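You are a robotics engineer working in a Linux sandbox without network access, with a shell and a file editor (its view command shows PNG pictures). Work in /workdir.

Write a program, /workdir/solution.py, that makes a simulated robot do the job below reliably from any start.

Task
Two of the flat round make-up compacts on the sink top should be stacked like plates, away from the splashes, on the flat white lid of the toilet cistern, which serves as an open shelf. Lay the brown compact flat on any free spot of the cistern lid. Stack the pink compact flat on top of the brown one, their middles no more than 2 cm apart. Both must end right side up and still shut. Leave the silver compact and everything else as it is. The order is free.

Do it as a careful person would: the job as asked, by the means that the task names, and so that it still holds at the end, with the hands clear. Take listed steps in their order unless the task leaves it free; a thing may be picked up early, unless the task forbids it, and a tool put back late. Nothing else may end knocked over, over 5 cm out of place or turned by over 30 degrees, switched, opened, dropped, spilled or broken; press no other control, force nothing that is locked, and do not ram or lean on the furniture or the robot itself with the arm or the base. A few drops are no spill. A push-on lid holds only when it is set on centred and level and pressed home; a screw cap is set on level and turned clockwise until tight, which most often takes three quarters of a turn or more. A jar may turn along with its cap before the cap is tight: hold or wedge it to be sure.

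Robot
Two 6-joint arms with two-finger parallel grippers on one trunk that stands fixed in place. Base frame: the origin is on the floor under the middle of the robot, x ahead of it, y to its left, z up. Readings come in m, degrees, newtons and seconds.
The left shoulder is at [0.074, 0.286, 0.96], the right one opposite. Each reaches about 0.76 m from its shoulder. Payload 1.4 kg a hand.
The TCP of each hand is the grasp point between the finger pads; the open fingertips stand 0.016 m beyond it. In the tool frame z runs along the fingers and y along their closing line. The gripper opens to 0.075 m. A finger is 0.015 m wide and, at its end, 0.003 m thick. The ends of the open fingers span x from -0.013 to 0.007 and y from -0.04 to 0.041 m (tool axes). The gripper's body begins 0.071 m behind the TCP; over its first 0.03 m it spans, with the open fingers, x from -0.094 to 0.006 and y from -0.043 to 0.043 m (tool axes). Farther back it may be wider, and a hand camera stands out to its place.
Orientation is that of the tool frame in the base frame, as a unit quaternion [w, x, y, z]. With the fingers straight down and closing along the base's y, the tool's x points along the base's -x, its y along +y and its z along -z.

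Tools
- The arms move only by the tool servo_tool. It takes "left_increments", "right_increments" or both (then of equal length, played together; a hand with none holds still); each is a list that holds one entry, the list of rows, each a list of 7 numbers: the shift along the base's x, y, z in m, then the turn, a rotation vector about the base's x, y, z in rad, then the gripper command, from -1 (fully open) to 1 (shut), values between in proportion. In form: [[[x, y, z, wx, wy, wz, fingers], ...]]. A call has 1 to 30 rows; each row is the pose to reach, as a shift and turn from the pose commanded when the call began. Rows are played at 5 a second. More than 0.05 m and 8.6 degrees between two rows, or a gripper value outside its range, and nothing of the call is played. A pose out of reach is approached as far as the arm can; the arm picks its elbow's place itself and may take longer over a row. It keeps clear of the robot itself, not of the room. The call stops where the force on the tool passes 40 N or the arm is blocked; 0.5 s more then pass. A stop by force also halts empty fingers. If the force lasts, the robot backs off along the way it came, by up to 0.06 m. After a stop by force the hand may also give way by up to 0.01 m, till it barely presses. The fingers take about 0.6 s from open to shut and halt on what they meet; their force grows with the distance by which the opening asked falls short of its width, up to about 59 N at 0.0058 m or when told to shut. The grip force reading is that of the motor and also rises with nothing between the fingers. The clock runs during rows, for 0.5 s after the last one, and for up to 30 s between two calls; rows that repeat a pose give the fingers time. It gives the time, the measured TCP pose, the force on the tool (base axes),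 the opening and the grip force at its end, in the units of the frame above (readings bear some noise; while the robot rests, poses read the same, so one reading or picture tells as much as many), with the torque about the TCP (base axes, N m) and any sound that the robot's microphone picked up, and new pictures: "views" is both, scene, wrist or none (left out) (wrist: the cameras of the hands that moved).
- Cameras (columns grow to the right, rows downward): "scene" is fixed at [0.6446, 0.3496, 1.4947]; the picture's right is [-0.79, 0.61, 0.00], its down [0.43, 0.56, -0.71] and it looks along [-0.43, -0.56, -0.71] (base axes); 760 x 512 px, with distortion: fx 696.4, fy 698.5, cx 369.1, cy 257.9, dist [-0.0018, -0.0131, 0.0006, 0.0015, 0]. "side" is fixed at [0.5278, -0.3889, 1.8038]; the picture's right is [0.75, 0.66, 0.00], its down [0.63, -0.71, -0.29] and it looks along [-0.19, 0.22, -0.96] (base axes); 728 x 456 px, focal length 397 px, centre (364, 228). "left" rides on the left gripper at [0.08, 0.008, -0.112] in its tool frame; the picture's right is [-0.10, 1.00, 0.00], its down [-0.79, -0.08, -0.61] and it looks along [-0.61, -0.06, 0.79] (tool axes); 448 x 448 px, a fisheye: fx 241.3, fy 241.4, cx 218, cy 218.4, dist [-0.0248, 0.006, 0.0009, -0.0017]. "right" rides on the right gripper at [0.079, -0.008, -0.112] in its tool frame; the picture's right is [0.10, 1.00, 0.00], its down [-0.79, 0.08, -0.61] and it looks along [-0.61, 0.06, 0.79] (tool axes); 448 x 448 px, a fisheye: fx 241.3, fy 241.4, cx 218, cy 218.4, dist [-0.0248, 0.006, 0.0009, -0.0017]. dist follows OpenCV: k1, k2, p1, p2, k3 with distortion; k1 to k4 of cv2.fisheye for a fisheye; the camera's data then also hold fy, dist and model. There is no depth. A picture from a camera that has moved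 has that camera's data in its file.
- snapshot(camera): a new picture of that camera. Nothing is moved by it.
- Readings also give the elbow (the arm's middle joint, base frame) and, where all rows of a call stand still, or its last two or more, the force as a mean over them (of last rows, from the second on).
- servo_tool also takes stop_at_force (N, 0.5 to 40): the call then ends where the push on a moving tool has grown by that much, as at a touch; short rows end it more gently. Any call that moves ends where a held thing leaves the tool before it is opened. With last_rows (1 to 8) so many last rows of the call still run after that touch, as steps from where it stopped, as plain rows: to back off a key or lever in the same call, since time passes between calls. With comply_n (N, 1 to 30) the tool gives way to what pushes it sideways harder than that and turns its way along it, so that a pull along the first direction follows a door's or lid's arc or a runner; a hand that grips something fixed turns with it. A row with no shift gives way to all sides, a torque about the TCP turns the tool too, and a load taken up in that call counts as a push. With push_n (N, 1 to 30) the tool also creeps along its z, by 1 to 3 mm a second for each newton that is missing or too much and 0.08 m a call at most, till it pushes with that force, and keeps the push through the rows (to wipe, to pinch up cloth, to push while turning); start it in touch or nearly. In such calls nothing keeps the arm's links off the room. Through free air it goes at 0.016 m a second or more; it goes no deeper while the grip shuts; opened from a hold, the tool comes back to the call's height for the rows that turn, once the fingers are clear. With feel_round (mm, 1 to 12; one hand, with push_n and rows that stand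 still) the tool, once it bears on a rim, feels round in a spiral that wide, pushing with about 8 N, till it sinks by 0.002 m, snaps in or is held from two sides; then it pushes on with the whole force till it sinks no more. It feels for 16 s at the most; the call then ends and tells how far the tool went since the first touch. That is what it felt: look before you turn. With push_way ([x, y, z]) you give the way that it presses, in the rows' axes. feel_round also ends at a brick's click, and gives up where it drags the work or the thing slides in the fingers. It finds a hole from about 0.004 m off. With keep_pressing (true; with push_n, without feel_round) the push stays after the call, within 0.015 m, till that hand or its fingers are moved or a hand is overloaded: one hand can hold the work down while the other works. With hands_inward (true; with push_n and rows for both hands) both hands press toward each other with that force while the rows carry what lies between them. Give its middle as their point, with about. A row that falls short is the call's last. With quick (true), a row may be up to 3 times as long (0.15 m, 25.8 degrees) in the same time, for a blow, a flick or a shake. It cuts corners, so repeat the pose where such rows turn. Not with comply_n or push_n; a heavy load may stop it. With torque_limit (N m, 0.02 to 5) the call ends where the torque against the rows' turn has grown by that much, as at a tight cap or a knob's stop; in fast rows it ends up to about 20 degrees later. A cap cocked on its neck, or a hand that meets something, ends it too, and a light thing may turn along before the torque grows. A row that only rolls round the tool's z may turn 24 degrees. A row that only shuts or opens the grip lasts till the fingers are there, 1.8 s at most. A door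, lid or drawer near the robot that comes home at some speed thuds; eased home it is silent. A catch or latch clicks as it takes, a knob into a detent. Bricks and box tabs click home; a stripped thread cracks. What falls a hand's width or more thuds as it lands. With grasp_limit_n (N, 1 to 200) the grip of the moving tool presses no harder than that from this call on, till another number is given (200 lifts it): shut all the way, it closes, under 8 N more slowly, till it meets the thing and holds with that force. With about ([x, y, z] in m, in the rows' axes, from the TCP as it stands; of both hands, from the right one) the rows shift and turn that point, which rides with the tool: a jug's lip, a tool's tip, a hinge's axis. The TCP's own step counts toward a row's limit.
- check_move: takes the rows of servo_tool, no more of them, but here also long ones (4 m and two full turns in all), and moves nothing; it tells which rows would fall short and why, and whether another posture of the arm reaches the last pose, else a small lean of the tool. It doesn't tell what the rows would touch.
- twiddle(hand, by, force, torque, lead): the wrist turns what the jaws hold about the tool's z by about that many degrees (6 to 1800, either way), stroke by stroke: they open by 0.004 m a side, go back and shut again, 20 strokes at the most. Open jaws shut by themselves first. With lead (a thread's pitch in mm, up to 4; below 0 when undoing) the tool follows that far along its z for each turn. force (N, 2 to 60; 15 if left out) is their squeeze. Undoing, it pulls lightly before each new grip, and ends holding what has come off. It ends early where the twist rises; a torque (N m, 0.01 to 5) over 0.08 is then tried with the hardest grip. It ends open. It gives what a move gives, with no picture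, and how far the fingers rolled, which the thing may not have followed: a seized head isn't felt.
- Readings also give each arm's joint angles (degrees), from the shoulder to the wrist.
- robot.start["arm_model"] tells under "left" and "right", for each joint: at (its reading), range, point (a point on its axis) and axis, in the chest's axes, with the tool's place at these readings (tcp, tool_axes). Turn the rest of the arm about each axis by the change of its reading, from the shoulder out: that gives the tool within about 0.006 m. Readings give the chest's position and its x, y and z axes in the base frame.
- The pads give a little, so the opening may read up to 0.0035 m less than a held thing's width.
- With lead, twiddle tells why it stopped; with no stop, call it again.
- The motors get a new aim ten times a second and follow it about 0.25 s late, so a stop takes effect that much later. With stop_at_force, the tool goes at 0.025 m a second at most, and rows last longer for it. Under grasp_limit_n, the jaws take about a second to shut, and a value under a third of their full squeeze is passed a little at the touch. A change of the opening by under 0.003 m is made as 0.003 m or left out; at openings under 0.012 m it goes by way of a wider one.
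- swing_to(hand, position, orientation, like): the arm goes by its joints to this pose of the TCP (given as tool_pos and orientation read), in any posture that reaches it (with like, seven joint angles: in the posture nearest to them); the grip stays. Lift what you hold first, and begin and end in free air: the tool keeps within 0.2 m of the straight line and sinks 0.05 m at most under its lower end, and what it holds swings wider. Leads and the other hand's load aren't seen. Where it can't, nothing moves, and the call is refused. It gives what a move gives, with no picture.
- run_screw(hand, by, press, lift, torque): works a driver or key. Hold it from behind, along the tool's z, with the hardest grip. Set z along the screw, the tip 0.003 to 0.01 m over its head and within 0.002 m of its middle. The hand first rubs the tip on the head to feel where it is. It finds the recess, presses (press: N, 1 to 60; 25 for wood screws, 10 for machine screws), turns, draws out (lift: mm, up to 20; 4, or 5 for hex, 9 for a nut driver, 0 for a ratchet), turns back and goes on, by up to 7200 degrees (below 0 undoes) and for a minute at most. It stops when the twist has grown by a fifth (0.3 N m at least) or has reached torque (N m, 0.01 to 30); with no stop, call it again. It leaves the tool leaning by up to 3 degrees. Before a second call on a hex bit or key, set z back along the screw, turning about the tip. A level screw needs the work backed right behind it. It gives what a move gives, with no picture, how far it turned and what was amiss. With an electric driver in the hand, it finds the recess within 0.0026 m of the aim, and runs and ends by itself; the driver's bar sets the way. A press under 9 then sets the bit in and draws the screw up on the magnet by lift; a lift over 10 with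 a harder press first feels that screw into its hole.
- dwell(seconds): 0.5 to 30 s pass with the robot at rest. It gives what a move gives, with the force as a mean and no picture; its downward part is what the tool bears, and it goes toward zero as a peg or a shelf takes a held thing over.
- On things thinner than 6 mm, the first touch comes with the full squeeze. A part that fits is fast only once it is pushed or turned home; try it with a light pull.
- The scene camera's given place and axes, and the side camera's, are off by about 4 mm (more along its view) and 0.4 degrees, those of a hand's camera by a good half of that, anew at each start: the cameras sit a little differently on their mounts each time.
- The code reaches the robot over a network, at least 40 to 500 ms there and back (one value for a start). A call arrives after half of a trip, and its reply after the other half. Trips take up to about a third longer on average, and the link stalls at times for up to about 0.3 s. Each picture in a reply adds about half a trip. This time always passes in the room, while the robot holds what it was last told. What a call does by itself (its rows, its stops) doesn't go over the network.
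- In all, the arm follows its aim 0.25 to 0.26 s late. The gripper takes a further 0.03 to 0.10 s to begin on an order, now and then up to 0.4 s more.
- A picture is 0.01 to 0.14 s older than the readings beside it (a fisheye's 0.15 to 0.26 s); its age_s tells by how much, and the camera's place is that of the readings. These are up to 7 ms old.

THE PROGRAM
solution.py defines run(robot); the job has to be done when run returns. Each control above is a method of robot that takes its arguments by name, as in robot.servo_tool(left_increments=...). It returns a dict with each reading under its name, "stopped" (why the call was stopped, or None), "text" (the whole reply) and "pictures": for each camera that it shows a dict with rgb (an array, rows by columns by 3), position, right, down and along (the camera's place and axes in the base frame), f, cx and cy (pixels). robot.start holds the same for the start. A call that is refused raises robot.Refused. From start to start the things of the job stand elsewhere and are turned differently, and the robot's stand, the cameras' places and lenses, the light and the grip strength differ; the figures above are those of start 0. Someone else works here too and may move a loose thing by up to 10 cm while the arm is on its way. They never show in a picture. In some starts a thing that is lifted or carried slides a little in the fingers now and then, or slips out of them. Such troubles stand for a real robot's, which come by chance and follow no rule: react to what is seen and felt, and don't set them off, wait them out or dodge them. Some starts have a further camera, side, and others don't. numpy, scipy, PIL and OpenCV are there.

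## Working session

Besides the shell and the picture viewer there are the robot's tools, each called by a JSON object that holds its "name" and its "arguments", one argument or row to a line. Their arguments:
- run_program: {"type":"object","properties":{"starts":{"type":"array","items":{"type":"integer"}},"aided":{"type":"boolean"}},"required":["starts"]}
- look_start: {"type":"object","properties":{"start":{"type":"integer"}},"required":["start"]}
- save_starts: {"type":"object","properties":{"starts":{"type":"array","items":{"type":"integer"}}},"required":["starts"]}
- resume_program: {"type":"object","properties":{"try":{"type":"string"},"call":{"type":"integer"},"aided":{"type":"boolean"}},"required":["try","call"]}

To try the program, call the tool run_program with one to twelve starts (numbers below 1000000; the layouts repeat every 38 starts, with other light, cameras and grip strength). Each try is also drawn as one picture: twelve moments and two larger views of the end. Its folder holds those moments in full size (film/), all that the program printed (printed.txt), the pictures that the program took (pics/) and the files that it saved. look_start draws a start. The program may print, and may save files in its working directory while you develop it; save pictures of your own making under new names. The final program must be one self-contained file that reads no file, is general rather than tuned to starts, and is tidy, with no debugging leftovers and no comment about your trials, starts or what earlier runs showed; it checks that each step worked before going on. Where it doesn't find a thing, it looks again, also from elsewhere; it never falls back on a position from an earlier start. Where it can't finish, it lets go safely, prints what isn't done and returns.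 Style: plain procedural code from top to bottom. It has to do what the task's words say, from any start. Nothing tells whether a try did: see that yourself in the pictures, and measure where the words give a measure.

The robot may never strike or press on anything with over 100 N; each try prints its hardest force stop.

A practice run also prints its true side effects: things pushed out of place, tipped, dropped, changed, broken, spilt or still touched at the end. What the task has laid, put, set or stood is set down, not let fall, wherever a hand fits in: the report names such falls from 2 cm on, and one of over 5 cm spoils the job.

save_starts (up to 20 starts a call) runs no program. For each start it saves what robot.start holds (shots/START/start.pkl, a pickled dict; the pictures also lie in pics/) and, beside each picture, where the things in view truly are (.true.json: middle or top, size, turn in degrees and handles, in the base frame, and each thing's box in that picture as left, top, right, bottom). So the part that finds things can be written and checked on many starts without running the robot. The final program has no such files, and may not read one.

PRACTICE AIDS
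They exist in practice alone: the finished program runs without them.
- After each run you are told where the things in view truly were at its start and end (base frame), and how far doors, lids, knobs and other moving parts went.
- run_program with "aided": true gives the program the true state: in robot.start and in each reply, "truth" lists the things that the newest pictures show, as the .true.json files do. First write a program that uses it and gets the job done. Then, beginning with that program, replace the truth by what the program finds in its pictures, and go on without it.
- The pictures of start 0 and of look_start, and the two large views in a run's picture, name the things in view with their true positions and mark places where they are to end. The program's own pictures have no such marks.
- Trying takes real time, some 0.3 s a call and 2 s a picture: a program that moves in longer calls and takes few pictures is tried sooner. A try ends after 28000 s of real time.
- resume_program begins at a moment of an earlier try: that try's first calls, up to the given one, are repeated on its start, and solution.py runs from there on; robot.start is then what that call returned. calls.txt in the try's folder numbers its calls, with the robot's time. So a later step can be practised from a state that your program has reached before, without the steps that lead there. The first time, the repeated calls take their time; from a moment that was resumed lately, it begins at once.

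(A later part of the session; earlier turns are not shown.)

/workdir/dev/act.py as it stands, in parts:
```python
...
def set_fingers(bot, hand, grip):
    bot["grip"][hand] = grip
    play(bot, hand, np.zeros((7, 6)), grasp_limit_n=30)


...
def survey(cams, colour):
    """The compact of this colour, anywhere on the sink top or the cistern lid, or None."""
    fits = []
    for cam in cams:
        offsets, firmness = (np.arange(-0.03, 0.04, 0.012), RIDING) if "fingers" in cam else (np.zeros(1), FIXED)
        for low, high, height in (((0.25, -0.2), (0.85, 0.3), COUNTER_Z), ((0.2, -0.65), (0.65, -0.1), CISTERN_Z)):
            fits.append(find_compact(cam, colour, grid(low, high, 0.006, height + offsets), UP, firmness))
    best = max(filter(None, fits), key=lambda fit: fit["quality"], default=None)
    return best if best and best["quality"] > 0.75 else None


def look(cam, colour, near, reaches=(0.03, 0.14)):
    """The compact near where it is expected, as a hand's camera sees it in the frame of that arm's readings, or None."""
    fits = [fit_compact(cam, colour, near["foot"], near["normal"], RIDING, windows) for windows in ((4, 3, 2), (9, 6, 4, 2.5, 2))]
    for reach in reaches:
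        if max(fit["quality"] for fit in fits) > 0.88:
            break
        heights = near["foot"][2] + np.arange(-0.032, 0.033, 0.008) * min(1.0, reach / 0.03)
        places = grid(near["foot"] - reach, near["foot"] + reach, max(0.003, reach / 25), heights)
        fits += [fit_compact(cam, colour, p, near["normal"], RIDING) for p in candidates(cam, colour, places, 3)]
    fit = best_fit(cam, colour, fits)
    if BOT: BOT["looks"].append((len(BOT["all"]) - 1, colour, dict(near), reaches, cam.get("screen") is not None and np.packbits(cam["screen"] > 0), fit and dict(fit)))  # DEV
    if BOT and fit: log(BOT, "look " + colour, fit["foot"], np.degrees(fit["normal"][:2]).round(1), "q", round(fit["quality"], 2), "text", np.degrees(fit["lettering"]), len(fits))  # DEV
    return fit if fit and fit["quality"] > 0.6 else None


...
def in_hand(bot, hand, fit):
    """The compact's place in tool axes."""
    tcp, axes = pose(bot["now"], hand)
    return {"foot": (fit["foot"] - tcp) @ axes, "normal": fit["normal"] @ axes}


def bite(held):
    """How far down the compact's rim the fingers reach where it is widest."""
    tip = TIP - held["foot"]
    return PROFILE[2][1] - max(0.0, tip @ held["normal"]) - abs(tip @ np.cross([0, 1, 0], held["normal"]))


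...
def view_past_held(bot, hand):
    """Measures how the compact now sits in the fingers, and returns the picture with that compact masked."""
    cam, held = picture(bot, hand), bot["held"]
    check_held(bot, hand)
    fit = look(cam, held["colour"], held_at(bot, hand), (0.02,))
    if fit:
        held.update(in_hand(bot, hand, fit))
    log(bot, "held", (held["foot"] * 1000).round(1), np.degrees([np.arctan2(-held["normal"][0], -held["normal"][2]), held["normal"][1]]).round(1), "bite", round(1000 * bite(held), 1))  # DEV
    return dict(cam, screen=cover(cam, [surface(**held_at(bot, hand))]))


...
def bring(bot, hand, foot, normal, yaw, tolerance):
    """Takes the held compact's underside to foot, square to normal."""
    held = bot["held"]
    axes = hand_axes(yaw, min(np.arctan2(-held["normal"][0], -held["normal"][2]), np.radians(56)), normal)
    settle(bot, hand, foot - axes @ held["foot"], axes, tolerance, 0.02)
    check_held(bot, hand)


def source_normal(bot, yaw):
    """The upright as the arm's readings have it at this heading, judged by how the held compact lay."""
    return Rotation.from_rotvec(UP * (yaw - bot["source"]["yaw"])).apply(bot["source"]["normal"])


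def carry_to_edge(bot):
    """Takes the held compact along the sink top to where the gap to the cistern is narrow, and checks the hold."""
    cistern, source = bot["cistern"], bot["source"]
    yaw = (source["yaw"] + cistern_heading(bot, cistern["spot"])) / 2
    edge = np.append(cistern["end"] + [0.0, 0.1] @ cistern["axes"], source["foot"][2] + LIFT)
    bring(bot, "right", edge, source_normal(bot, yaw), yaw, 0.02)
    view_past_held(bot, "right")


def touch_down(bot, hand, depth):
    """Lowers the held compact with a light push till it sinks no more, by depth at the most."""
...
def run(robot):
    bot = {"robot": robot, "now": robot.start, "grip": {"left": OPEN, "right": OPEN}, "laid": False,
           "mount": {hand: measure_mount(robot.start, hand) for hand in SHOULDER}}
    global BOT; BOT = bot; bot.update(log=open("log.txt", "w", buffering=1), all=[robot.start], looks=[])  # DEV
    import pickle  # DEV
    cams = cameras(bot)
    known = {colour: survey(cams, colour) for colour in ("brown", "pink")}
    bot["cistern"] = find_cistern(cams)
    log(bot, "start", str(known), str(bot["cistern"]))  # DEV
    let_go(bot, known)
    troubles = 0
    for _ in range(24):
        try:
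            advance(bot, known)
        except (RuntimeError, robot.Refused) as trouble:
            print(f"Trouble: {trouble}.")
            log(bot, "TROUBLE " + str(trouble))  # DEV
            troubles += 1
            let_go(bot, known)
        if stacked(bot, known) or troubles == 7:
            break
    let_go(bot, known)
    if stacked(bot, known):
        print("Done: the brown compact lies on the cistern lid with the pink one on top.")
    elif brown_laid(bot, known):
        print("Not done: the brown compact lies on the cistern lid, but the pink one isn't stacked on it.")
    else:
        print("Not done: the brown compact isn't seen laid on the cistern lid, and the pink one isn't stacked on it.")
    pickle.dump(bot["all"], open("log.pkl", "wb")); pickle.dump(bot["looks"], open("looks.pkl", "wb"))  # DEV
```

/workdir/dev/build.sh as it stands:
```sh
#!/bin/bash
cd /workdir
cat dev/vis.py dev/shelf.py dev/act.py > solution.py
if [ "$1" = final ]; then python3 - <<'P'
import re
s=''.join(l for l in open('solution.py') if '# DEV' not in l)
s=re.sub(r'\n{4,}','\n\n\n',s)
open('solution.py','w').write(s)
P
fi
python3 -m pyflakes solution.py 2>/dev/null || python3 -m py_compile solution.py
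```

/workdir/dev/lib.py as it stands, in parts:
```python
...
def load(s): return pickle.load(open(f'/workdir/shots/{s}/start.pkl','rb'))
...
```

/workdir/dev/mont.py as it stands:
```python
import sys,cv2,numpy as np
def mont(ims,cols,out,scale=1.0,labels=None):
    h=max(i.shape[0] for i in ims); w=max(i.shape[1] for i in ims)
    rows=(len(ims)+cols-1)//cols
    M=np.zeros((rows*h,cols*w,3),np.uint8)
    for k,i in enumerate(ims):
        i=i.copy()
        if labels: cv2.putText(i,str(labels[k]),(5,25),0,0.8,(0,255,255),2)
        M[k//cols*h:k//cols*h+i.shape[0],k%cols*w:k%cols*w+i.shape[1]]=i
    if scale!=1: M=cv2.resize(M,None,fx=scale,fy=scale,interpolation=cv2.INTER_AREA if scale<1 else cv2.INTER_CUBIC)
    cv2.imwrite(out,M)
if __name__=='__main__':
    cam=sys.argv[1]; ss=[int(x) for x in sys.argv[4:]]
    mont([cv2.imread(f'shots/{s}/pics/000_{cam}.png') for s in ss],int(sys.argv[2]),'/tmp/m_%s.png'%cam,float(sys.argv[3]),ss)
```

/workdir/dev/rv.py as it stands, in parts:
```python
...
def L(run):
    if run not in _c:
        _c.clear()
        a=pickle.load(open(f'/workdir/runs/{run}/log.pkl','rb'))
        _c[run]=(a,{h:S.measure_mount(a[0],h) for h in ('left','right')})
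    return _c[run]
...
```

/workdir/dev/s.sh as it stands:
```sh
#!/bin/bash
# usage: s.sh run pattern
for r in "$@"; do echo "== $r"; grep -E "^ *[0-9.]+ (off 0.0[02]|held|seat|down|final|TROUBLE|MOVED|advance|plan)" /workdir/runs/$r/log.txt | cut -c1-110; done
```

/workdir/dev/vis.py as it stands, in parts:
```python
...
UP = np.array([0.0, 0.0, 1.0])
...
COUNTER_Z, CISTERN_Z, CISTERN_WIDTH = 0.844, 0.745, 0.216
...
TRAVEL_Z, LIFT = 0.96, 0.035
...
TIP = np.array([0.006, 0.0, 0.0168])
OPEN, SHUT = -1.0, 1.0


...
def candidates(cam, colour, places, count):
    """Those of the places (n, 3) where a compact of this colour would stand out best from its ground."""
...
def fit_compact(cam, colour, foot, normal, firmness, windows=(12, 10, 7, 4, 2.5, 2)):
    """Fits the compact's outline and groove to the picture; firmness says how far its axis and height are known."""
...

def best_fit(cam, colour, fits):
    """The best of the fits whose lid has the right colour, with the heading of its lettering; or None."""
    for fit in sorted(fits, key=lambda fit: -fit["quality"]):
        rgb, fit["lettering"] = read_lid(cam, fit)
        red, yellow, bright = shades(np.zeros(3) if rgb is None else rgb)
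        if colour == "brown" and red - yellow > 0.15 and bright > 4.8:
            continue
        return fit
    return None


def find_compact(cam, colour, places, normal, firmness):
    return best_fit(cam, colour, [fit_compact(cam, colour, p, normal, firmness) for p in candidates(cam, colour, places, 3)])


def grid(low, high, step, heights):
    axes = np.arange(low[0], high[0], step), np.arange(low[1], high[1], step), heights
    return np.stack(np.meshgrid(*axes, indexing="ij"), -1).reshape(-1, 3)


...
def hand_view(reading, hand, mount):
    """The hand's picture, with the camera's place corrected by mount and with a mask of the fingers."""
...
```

```bash
cd /workdir && python3 - <<'P'
v=open('dev/vis.py').read()
v=v.replace('''def best_fit(cam, colour, fits):
    """The best of the fits whose lid has the right colour, with the heading of its lettering; or None."""
    for fit in sorted(fits, key=lambda fit: -fit["quality"]):''','''def best_fit(cam, colour, normal, fits):
    """The fit that matches best, leans least from normal and has the right lid, with its lettering; or None."""
    for fit in sorted(fits, key=lambda fit: 0.6 * np.linalg.norm(fit["normal"] - normal) - fit["quality"]):''')
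old=v[v.index('def find_compact'):v.index('def grid(')]
v=v.replace(old,'')
open('dev/vis.py','w').write(v)
s=open('dev/act.py').read()
s=s.replace('''        for low, high, height in (((0.25, -0.2), (0.85, 0.3), COUNTER_Z), ((0.2, -0.65), (0.65, -0.1), CISTERN_Z)):
            fits.append(find_compact(cam, colour, grid(low, high, 0.006, height + offsets), UP, firmness))
''','''        for low, high, height in (((0.25, -0.2), (0.85, 0.3), COUNTER_Z), ((0.2, -0.65), (0.65, -0.1), CISTERN_Z)):
            places = candidates(cam, colour, grid(low, high, 0.006, height + offsets), 3)
            fits.append(best_fit(cam, colour, UP, [fit_compact(cam, colour, p, UP, firmness) for p in places]))
''')
s=s.replace('fit = best_fit(cam, colour, fits)','fit = best_fit(cam, colour, near["normal"], fits)')
s=s.replace('''    if fit:
        held.update(in_hand(bot, hand, fit))''','''    if fit and bite(in_hand(bot, hand, fit)) > -0.004:
        held.update(in_hand(bot, hand, fit))''')
s=s.replace('''    edge = np.append(cistern["end"] + [0.0, 0.1] @ cistern["axes"], source["foot"][2] + LIFT)
''','''    edge = np.append(cistern["end"][0], source["foot"][1:]) + LIFT * UP
''')
s=s.replace("grasp_limit_n=30","grasp_limit_n=SQUEEZE")
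open('dev/act.py','w').write(s)
v=open('dev/vis.py').read()
v=v.replace("OPEN, SHUT = -1.0, 1.0\n","OPEN, SHUT, SQUEEZE = -1.0, 1.0, 200\n")
open('dev/vis.py','w').write(v)
P
dev/build.sh; cat > dev/t17.py <<'E'
# redo all looks with the current code, print those that differ
import sys,pickle,glob,numpy as np
sys.path.insert(0,'/workdir'); sys.path.insert(0,'/workdir/dev')
import solution as S
from rv import L
n=0
for run in sys.argv[1:]:
    run=run.split('/')[-1]
    a,m=L(run); looks=pickle.load(open(f'/workdir/runs/{run}/looks.pkl','rb'))
    for k,colour,near,reaches,screen,fit in looks:
        if reaches==(0.015,): continue
        r=a[k]; hand='right' if 'right' in r['pictures'] else 'left'; cam=S.hand_view(r,hand,m[hand])
        if screen is not False: cam['screen']=np.unpackbits(screen)[:448*448].reshape(448,448).astype(np.float32)
        def d(f):
            if f is None: return 'None'
            e=(f['foot']-near['foot'])*1000; n=np.degrees(f['normal']-near['normal'])
            return '(%5.1f %5.1f %5.1f|%4.1f %4.1f q%.2f)'%(*e,*n[:2],f['quality'])
        new=S.look(cam,colour,near,reaches); n+=1
        if new is None or fit is None or np.linalg.norm(new['foot']-fit['foot'])>0.002: print(run[:3]+run[9:],'%5.1f'%r['t'],colour,d(fit),d(new))
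print(n)
E
time python3 dev/t17.py runs/008* runs/009*
```

```text
0083  78.6 brown ( 12.7  -6.3 -17.5|11.9 -5.8 q0.86) (  0.8   0.2   0.6| 0.9 -0.7 q0.85)
0088  57.2 pink ( -1.1  15.1  -2.6|-1.9  0.7 q0.94) ( -5.6  12.9  -0.0|-1.1  0.6 q0.94)
258
real	0m29.920s
user	0m29.767s
sys	0m0.361s
```

{"name": "run_program", "arguments": {
  "starts": [18,3,8]
}}

```text
start 18: the program ran to its end; ended at 132 s after 64 calls; force stops 0; side effects: none; picture: runs/010_start18/film.png
truly, at the start (base frame, m): bronzer compact middle [0.459, -0.021, 0.849], turned 65.0 degrees; cistern lid top [0.424, -0.401, 0.745], turned -94.0 degrees; blush compact middle [0.661, -0.002, 0.849], turned -73.0 degrees; shower curtain middle [0.322, 0.651, 1.049], its own corners [[0.019, 0.652, 0.171], [0.655, 0.637, 0.171], [0.63, 0.677, 1.93], [0.05, 0.717, 1.93]], 3% lying open; air freshener can button middle [0.403, -0.507, 0.968], slid to -0.0 (shut 0.0, open 0.004); air freshener can middle [0.403, -0.507, 0.853], turned -135.0 degrees; bronzer compact lid middle [0.459, -0.021, 0.859], turned to -0.0 degrees (shut 0.0, open 115.0); eye shadow compact lid middle [0.56, 0.51, 0.859], turned to -0.0 degrees (shut 0.0, open 115.0); eye shadow compact middle [0.56, 0.51, 0.849], turned -90.0 degrees; flush lever middle [0.337, -0.235, 0.671], turned to -0.0 degrees (shut 0.0, open 28.0); cistern lid middle [0.424, -0.401, 0.725], turned -94.0 degrees; wipes canister lid middle [0.382, -0.592, 0.953], turned to -0.0 degrees (shut 0.0, open 120.0); shower liner middle [0.287, 0.774, 1.089], its own corners [[-0.059, 0.784, 0.252], [0.573, 0.82, 0.25], [0.6, 0.777, 1.93], [-0.02, 0.733, 1.93]], 4% lying open; wipes canister middle [0.387, -0.592, 0.846], turned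 -120.0 degrees; toilet lid middle [0.288, -0.403, 0.627], turned to 97.5 degrees (shut 0.0, open 98.0); toilet seat middle [0.269, -0.402, 0.626], turned to 97.0 degrees (shut 0.0, open 97.0)
truly, at the end (base frame, m): bronzer compact middle [0.429, -0.276, 0.749], turned 16.0 degrees; cistern lid top [0.424, -0.401, 0.745], turned -94.0 degrees; blush compact middle [0.431, -0.277, 0.767], turned -138.0 degrees; blush compact lid middle [0.43, -0.277, 0.777], turned to -0.0 degrees (shut 0.0, open 115.0); bronzer compact lid middle [0.429, -0.277, 0.759], turned to -0.0 degrees (shut 0.0, open 115.0); air freshener can button middle [0.403, -0.507, 0.968], slid to -0.0 (shut 0.0, open 0.004); shower curtain middle [0.322, 0.651, 1.049], its own corners [[0.019, 0.652, 0.171], [0.655, 0.637, 0.171], [0.63, 0.677, 1.93], [0.05, 0.717, 1.93]], 3% lying open; air freshener can middle [0.403, -0.507, 0.853], turned -135.0 degrees; flush lever middle [0.337, -0.235, 0.671], turned to -0.0 degrees (shut 0.0, open 28.0); cistern lid middle [0.424, -0.401, 0.725], turned -94.0 degrees; eye shadow compact lid middle [0.56, 0.51, 0.859], turned to -0.0 degrees (shut 0.0, open 115.0); wipes canister lid middle [0.382, -0.592, 0.953], turned to -0.0 degrees (shut 0.0, open 120.0); eye shadow compact middle [0.56, 0.51, 0.849], turned -90.0 degrees; wipes canister middle [0.387, -0.592, 0.846], turned -120.0 degrees; pop-up stopper middle [0.595, 0.25, 0.734], slid to 0.0 (shut 0.0, open 0.012)
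truly, parts that move: air freshener can button slides from 0 (shut) to 4 (open) mm: -0 at the start, -0 to -0 on the way, -0 at the end; bronzer compact lid turns from 0 (shut) to 115 (open) degrees: -0 at the start, -0 to -0 on the way, -0 at the end; eye shadow compact lid turns from 0 (shut) to 115 (open) degrees: -0 at the start, -0 to -0 on the way, -0 at the end; flush lever turns from 0 (shut) to 28 (open) degrees: -0 at the start, -0 to -0 on the way, -0 at the end; wipes canister lid turns from 0 (shut) to 120 (open) degrees: -0 at the start, -0 to -0 on the way, -0 at the end; toilet lid turns from 0 (shut) to 98 (open) degrees: 97.5 at the start, 97.5 to 97.5 on the way, 97.5 at the end; toilet seat turns from 0 (shut) to 97 (open) degrees: 97 at the start, 97 to 97 on the way, 97 at the end; pop-up stopper slides from 0 (shut) to 12 (open) mm: 0 at the start, 0 to 0 on the way, 0 at the end
Done: the brown compact lies on the cistern lid with the pink one on top.

start 3: the program ran to its end; ended at 101 s after 62 calls; force stops 0; side effects: none; picture: runs/010_start3/film.png
truly, at the start (base frame, m): bronzer compact middle [0.366, 0.034, 0.849], turned -161.0 degrees; cistern lid top [0.374, -0.401, 0.745], turned -94.0 degrees; blush compact middle [0.567, 0.011, 0.849], turned -83.0 degrees; eye shadow compact lid middle [0.414, 0.51, 0.859], turned to -0.0 degrees (shut 0.0, open 115.0); eye shadow compact middle [0.414, 0.51, 0.849], turned -90.0 degrees; shower curtain middle [0.272, 0.651, 1.049], its own corners [[-0.031, 0.652, 0.171], [0.605, 0.637, 0.171], [0.58, 0.677, 1.93], [0.0, 0.717, 1.93]], 3% lying open; air freshener can button middle [0.353, -0.507, 0.968], slid to -0.0 (shut 0.0, open 0.004); bronzer compact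 lid middle [0.366, 0.034, 0.859], turned to -0.0 degrees (shut 0.0, open 115.0); air freshener can middle [0.353, -0.507, 0.853], turned -135.0 degrees; cistern lid middle [0.374, -0.401, 0.725], turned -94.0 degrees; flush lever middle [0.287, -0.235, 0.671], turned to -0.0 degrees (shut 0.0, open 28.0); wipes canister lid middle [0.332, -0.592, 0.953], turned to -0.0 degrees (shut 0.0, open 120.0); blush compact lid middle [0.567, 0.011, 0.859], turned to -0.0 degrees (shut 0.0, open 115.0); shower liner middle [0.237, 0.774, 1.089], its own corners [[-0.109, 0.784, 0.252], [0.523, 0.82, 0.25], [0.55, 0.777, 1.93], [-0.07, 0.733, 1.93]], 4% lying open; wipes canister middle [0.337, -0.592, 0.846], turned -120.0 degrees; pop-up stopper middle [0.545, 0.25, 0.734], slid to 0.0 (shut 0.0, open 0.012)
truly, at the end (base frame, m): bronzer compact middle [0.381, -0.258, 0.749], turned -167.0 degrees; cistern lid top [0.374, -0.401, 0.745], turned -94.0 degrees; blush compact middle [0.382, -0.26, 0.767], turned -144.0 degrees; blush compact lid middle [0.382, -0.259, 0.777], turned to -0.0 degrees (shut 0.0, open 115.0); bronzer compact lid middle [0.381, -0.257, 0.759], turned to -0.0 degrees (shut 0.0, open 115.0); air freshener can button middle [0.353, -0.507, 0.968], slid to -0.0 (shut 0.0, open 0.004); eye shadow compact lid middle [0.414, 0.51, 0.859], turned to -0.0 degrees (shut 0.0, open 115.0); eye shadow compact middle [0.414, 0.51, 0.849], turned -90.0 degrees; shower curtain middle [0.272, 0.651, 1.049], its own corners [[-0.031, 0.652, 0.171], [0.605, 0.637, 0.171], [0.58, 0.677, 1.93], [0.0, 0.717, 1.93]], 3% lying open; air freshener can middle [0.353, -0.507, 0.853], turned -135.0 degrees; cistern lid middle [0.374, -0.401, 0.725], turned -94.0 degrees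; flush lever middle [0.287, -0.235, 0.671], turned to -0.0 degrees (shut 0.0, open 28.0); wipes canister lid middle [0.332, -0.592, 0.953], turned to -0.0 degrees (shut 0.0, open 120.0); pop-up stopper middle [0.545, 0.25, 0.734], slid to 0.0 (shut 0.0, open 0.012); wipes canister middle [0.337, -0.592, 0.846], turned -120.0 degrees
truly, parts that move: eye shadow compact lid turns from 0 (shut) to 115 (open) degrees: -0 at the start, -0 to -0 on the way, -0 at the end; air freshener can button slides from 0 (shut) to 4 (open) mm: -0 at the start, -0 to -0 on the way, -0 at the end; bronzer compact lid turns from 0 (shut) to 115 (open) degrees: -0 at the start, -0 to -0 on the way, -0 at the end; flush lever turns from 0 (shut) to 28 (open) degrees: -0 at the start, -0 to -0 on the way, -0 at the end; wipes canister lid turns from 0 (shut) to 120 (open) degrees: -0 at the start, -0 to -0 on the way, -0 at the end; blush compact lid turns from 0 (shut) to 115 (open) degrees: -0 at the start, -0 to -0 on the way, -0 at the end; pop-up stopper slides from 0 (shut) to 12 (open) mm: 0 at the start, 0 to 0 on the way, 0 at the end; toilet lid turns from 0 (shut) to 98 (open) degrees: 97.5 at the start, 97.5 to 97.5 on the way, 97.5 at the end
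Done: the brown compact lies on the cistern lid with the pink one on top.

start 8: the program ran to its end; ended at 118 s after 65 calls; force stops 0; side effects: none; picture: runs/010_start8/film.png
truly, at the start (base frame, m): bronzer compact middle [0.376, -0.085, 0.849], turned -74.0 degrees; cistern lid top [0.374, -0.451, 0.745], turned -94.0 degrees; blush compact middle [0.524, -0.087, 0.849], turned -180.0 degrees; air freshener can button middle [0.353, -0.557, 0.968], slid to -0.0 (shut 0.0, open 0.004); eye shadow compact lid middle [0.47, 0.43, 0.859], turned to -0.0 degrees (shut 0.0, open 115.0); eye shadow compact middle [0.47, 0.43, 0.849], turned -90.0 degrees; air freshener can middle [0.353, -0.557, 0.853], turned -135.0 degrees; shower curtain middle [0.272, 0.601, 1.049], its own corners [[-0.031, 0.602, 0.171], [0.605, 0.587, 0.171], [0.58, 0.627, 1.93], [0.0, 0.667, 1.93]], 3% lying open; wipes canister lid middle [0.332, -0.642, 0.953], turned to -0.0 degrees (shut 0.0, open 120.0); bronzer compact lid middle [0.376, -0.085, 0.859], turned to -0.0 degrees (shut 0.0, open 115.0); cistern lid middle [0.374, -0.451, 0.725], turned -94.0 degrees; flush lever middle [0.287, -0.285, 0.671], turned to -0.0 degrees (shut 0.0, open 28.0); wipes canister middle [0.337, -0.642, 0.846], turned -120.0 degrees; pop-up stopper middle [0.545, 0.2, 0.734], slid to 0.0 (shut 0.0, open 0.012); blush compact lid middle [0.524, -0.087, 0.859], turned to -0.0 degrees (shut 0.0, open 115.0); toilet lid middle [0.238, -0.453, 0.627], turned to 97.5 degrees (shut 0.0, open 98.0)
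truly, at the end (base frame, m): bronzer compact middle [0.392, -0.329, 0.749], turned -137.0 degrees; cistern lid top [0.374, -0.451, 0.745], turned -94.0 degrees; blush compact middle [0.395, -0.332, 0.767], turned 107.0 degrees; eye shadow compact lid middle [0.47, 0.43, 0.859], turned to -0.0 degrees (shut 0.0, open 115.0); blush compact lid middle [0.396, -0.332, 0.777], turned to -0.0 degrees (shut 0.0, open 115.0); eye shadow compact middle [0.47, 0.43, 0.849], turned -90.0 degrees; shower curtain middle [0.272, 0.601, 1.049], its own corners [[-0.031, 0.602, 0.171], [0.605, 0.587, 0.171], [0.58, 0.627, 1.93], [0.0, 0.667, 1.93]], 3% lying open; bronzer compact lid middle [0.392, -0.329, 0.759], turned to -0.0 degrees (shut 0.0, open 115.0); air freshener can button middle [0.353, -0.557, 0.968], slid to -0.0 (shut 0.0, open 0.004); flush lever middle [0.287, -0.285, 0.671], turned to -0.0 degrees (shut 0.0, open 28.0); air freshener can middle [0.353, -0.557, 0.853], turned -135.0 degrees; cistern lid middle [0.374, -0.451, 0.725], turned -94.0 degrees; pop-up stopper middle [0.545, 0.2, 0.734], slid to 0.0 (shut 0.0, open 0.012); wipes canister lid middle [0.332, -0.642, 0.953], turned to -0.0 degrees (shut 0.0, open 120.0); shower liner middle [0.237, 0.724, 1.089], its own corners [[-0.109, 0.734, 0.252], [0.523, 0.77, 0.25], [0.55, 0.727, 1.93], [-0.07, 0.683, 1.93]], 4% lying open; clear toiletry case lid middle [0.695, -0.026, 0.967], turned to -0.0 degrees (shut 0.0, open 95.0)
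truly, parts that move: air freshener can button slides from 0 (shut) to 4 (open) mm: -0 at the start, -0 to -0 on the way, -0 at the end; eye shadow compact lid turns from 0 (shut) to 115 (open) degrees: -0 at the start, -0 to -0 on the way, -0 at the end; wipes canister lid turns from 0 (shut) to 120 (open) degrees: -0 at the start, -0 to -0 on the way, -0 at the end; bronzer compact lid turns from 0 (shut) to 115 (open) degrees: -0 at the start, -0 to -0 on the way, -0 at the end; flush lever turns from 0 (shut) to 28 (open) degrees: -0 at the start, -0 to -0 on the way, -0 at the end; pop-up stopper slides from 0 (shut) to 12 (open) mm: 0 at the start, 0 to 0 on the way, 0 at the end; blush compact lid turns from 0 (shut) to 115 (open) degrees: -0 at the start, -0 to -0 on the way, -0 at the end; toilet lid turns from 0 (shut) to 98 (open) degrees: 97.5 at the start, 97.5 to 97.5 on the way, 97.5 at the end
Done: the brown compact lies on the cistern lid with the pink one on top.
```

```bash
cd /workdir && dev/s.sh 010_start18 010_start3 010_start8 | grep -v "off 0.025"; grep -h " w 0.06" runs/010_start18/log.txt | awk '{print $1, $(NF-1), $NF}' | tr '\n' ';'
```

```text
== 010_start18
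   4.6 advance brown [ 0.4587 -0.0273  0.844 ] right [0. 0.]
  10.5 plan [20. 44.] 0.0 text 66.0
  24.1 off 0.002 [ 3.1 -1.4  0.2] tips [1.7 1.5] bite 12.3
  30.3 held [ 8.4 -0.2 15.9] [44.8  0. ] bite 12.2
  34.1 held [ 8.7  0.1 15.8] [44.2 -0.1] bite 11.8
  41.8 held [ 7.7  0.5 17.3] [44.3  0.2] bite 13.1
  57.2 advance pink [ 0.6631 -0.0095  0.8439] right [0.0006 0.    ]
  66.5 plan [25. 52.] 0.0 text 108.0
  83.9 off 0.002 [-3.  -1.   0.1] tips [1.8 1. ] bite 9.5
  88.7 off 0.002 [-0.8 -2.6 -0.2] tips [1.1 1. ] bite 12.1
  95.1 held [ 8.4 -0.8 15. ] [52.6  0.6] bite 11.8
 100.3 held [ 9.3 -0.2 14.9] [52.1 -0.1] bite 10.5
 108.3 held [10.9  0.4 13.3] [53.1 -0.2] bite 7.9
 108.3 seat [-2.7  1.3  0.2] 52.3671
 111.7 held [10.4  0.7 14.6] [52.9  0.2] bite 8.9
 111.7 seat [-0.3 -0.6  0. ] 16.2058
 117.9 down [ 2.1 -1.3 -0.2] 0.8349
 124.5 final seat [-3.8 -5.   0.4] -0.0757
== 010_start3
   3.5 advance brown [0.3627 0.0328 0.844 ] right [0. 0.]
   8.7 plan [-25.  44.] 0.0 text 21.0
  19.8 off 0.002 [ 0.5 -0.3 -1. ] tips [0.7 0.2] bite 14.2
  24.8 held [ 6.3  0.2 17.3] [44.  -0.5] bite 14.8
  26.9 held [ 6.2  0.4 17.1] [43.7 -0.6] bite 15.0
  33.9 held [10.9 -0.1 22.1] [45.2 -0. ] bite 8.0
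  51.1 advance pink [0.5571 0.0189 0.8426] right [0. 0.]
  55.6 plan [30. 44.] 0.0 text 99.0
  66.8 off 0.002 [-0.4  0.3 -0.2] tips [1.3 1.2] bite 12.4
  71.8 held [ 5.7  0.2 18.4] [43.5  0.3] bite 13.3
  75.7 held [ 6.3  0.1 17.8] [43.5  0. ] bite 14.1
  82.3 held [ 6.5  0.5 18.3] [44. -0.] bite 13.4
  82.3 seat [ 2.7  3.8 -0.2] 52.4002
  84.7 held [ 6.   0.1 18.4] [44.  0.] bite 13.3
  84.7 seat [-1.8  1.7  0.2] 14.2862
  89.8 down [ 0.4 -1.8 -0. ] 1.0241
  95.1 final seat [-2.8 -3.1  0.2] -0.6686
== 010_start8
   4.6 advance brown [ 0.3788 -0.0871  0.844 ] right [0. 0.]
  10.1 plan [35. 44.] 0.0 text 108.0
  19.3 off 0.002 [4.2 1.1 0.2] tips [1.6 1.5] bite 11.1
  24.8 off 0.002 [-3.1 -1.5 -0.2] tips [1.1 1.5] bite 9.8
  28.8 off 0.002 [ 0.2 -2.   1.5] tips [3.1 2.8] bite 11.3
  31.5 off 0.002 [ 0.3  0.4 -0. ] tips [1.5 1.4] bite 13.0
  37.1 held [ 5.5  0.2 19.8] [44.  -0.6] bite 11.3
  40.6 held [ 6.3  0.3 18.5] [44.  -1.1] bite 13.2
  47.7 held [ 5.2  0.5 20.3] [44.2 -0.6] bite 10.5
  61.5 advance pink [ 0.5326 -0.0954  0.8439] right [0. 0.]
  70.4 plan [40. 44.] 0.0 text 3.0
  80.5 off 0.002 [ 0.6  0.1 -0.1] tips [1.3 1.4] bite 13.4
  86.1 held [ 6.1 -0.1 18.7] [43.5  0.1] bite 12.8
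  89.9 held [ 6.3 -0.2 17.8] [43.4  0. ] bite 14.1
  96.7 held [ 6.7  0.3 18. ] [44.5  0.1] bite 13.8
  96.7 seat [ 3.2  3.8 -0.3] 53.9029
  99.4 held [ 6.3  0.6 18.6] [44.5  0. ] bite 13.0
  99.4 seat [ 1.4  1.  -0.1] 15.0998
 105.2 down [ 1.7 -1.1 -0.1] 1.5589
 111.7 final seat [-0.4 -2.   0.1] 1.3422
27.1 0.0669 54.1;29.2 0.0669 54.0;30.3 0.0669 54.4;32.9 0.0669 53.8;34.1 0.0669 53.6;38.3 0.0669 54.0;40.7 0.0669 53.7;41.8 0.0669 54.1;44.2 0.0669 53.8;46.3 0.0669 54.1;48.5 0.0669 53.2;50.6 0.0669 54.5;91.8 0.068 53.9;94.0 0.068 53.8;95.1 0.068 53.9;99.1 0.068 53.9;100.3 0.068 53.6;104.8 0.068 53.8;107.1 0.0669 53.6;108.3 0.0669 53.7;110.5 0.0669 53.4;111.7 0.0669 53.7;113.6 0.0669 53.7;115.8 0.0669 54.1;117.9 0.0669 53.6;
```

```bash
cd /workdir && python3 - <<'P'
v=open('dev/vis.py').read()
v=v.replace("OPEN, SHUT, SQUEEZE = -1.0, 1.0, 200\n","OPEN, SHUT, SQUEEZE = -1.0, 1.0, 50\n")
open('dev/vis.py','w').write(v)
s=open('dev/act.py').read()
s=s.replace('''    bring(bot, "right", edge, source_normal(bot, yaw), yaw, 0.02)
    view_past_held(bot, "right")
''','''    bring(bot, "right", edge, source_normal(bot, yaw), yaw, 0.02)
    view_past_held(bot, "right")
    if bite(bot["held"]) < 0.008 and bot["troubles"] < 3:
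        raise RuntimeError(f"the hold on the {bot['held']['colour']} compact is too shallow")
''')
s=s.replace('''"laid": False,\n''','''"laid": False, "troubles": 0,\n''').replace("    troubles = 0\n","").replace("            troubles += 1\n",'''            bot["troubles"] += 1\n''').replace("or troubles == 7",'or bot["troubles"] == 8')
open('dev/act.py','w').write(s)
P
dev/build.sh; python3 - <<'P'
import json,glob
for s in range(38):
    T={}
    for f in glob.glob(f'/workdir/shots/{s}/**/*.true.json',recursive=True):
        d=json.load(open(f)); d=d if isinstance(d,list) else d.get('things',d)
        for t in (d if isinstance(d,list) else [dict(v,name=k) for k,v in d.items()]): T[t.get('name')]=t
    b,p=[T[n].get('centre') or T[n].get('middle') for n in('bronzer compact','blush compact')]
    print(s,'%.2f/%.2f'%(b[0],p[0]),end='; ')
P
```

```text
0 0.36/0.46; 1 0.41/0.57; 2 0.44/0.65; 3 0.37/0.57; 4 0.48/0.70; 5 0.41/0.64; 6 0.51/0.62; 7 0.47/0.66; 8 0.38/0.52; 9 0.46/0.66; 10 0.50/0.63; 11 0.38/0.59; 12 0.45/0.56; 13 0.41/0.58; 14 0.44/0.61; 15 0.40/0.57; 16 0.42/0.64; 17 0.43/0.58; 18 0.46/0.66; 19 0.42/0.51; 20 0.46/0.59; 21 0.43/0.61; 22 0.47/0.70; 23 0.44/0.66; 24 0.35/0.57; 25 0.41/0.52; 26 0.41/0.62; 27 0.44/0.59; 28 0.49/0.59; 29 0.53/0.64; 30 0.40/0.55; 31 0.56/0.68; 32 0.43/0.58; 33 0.51/0.63; 34 0.50/0.61; 35 0.39/0.50; 36 0.37/0.57; 37 0.44/0.57; 
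```

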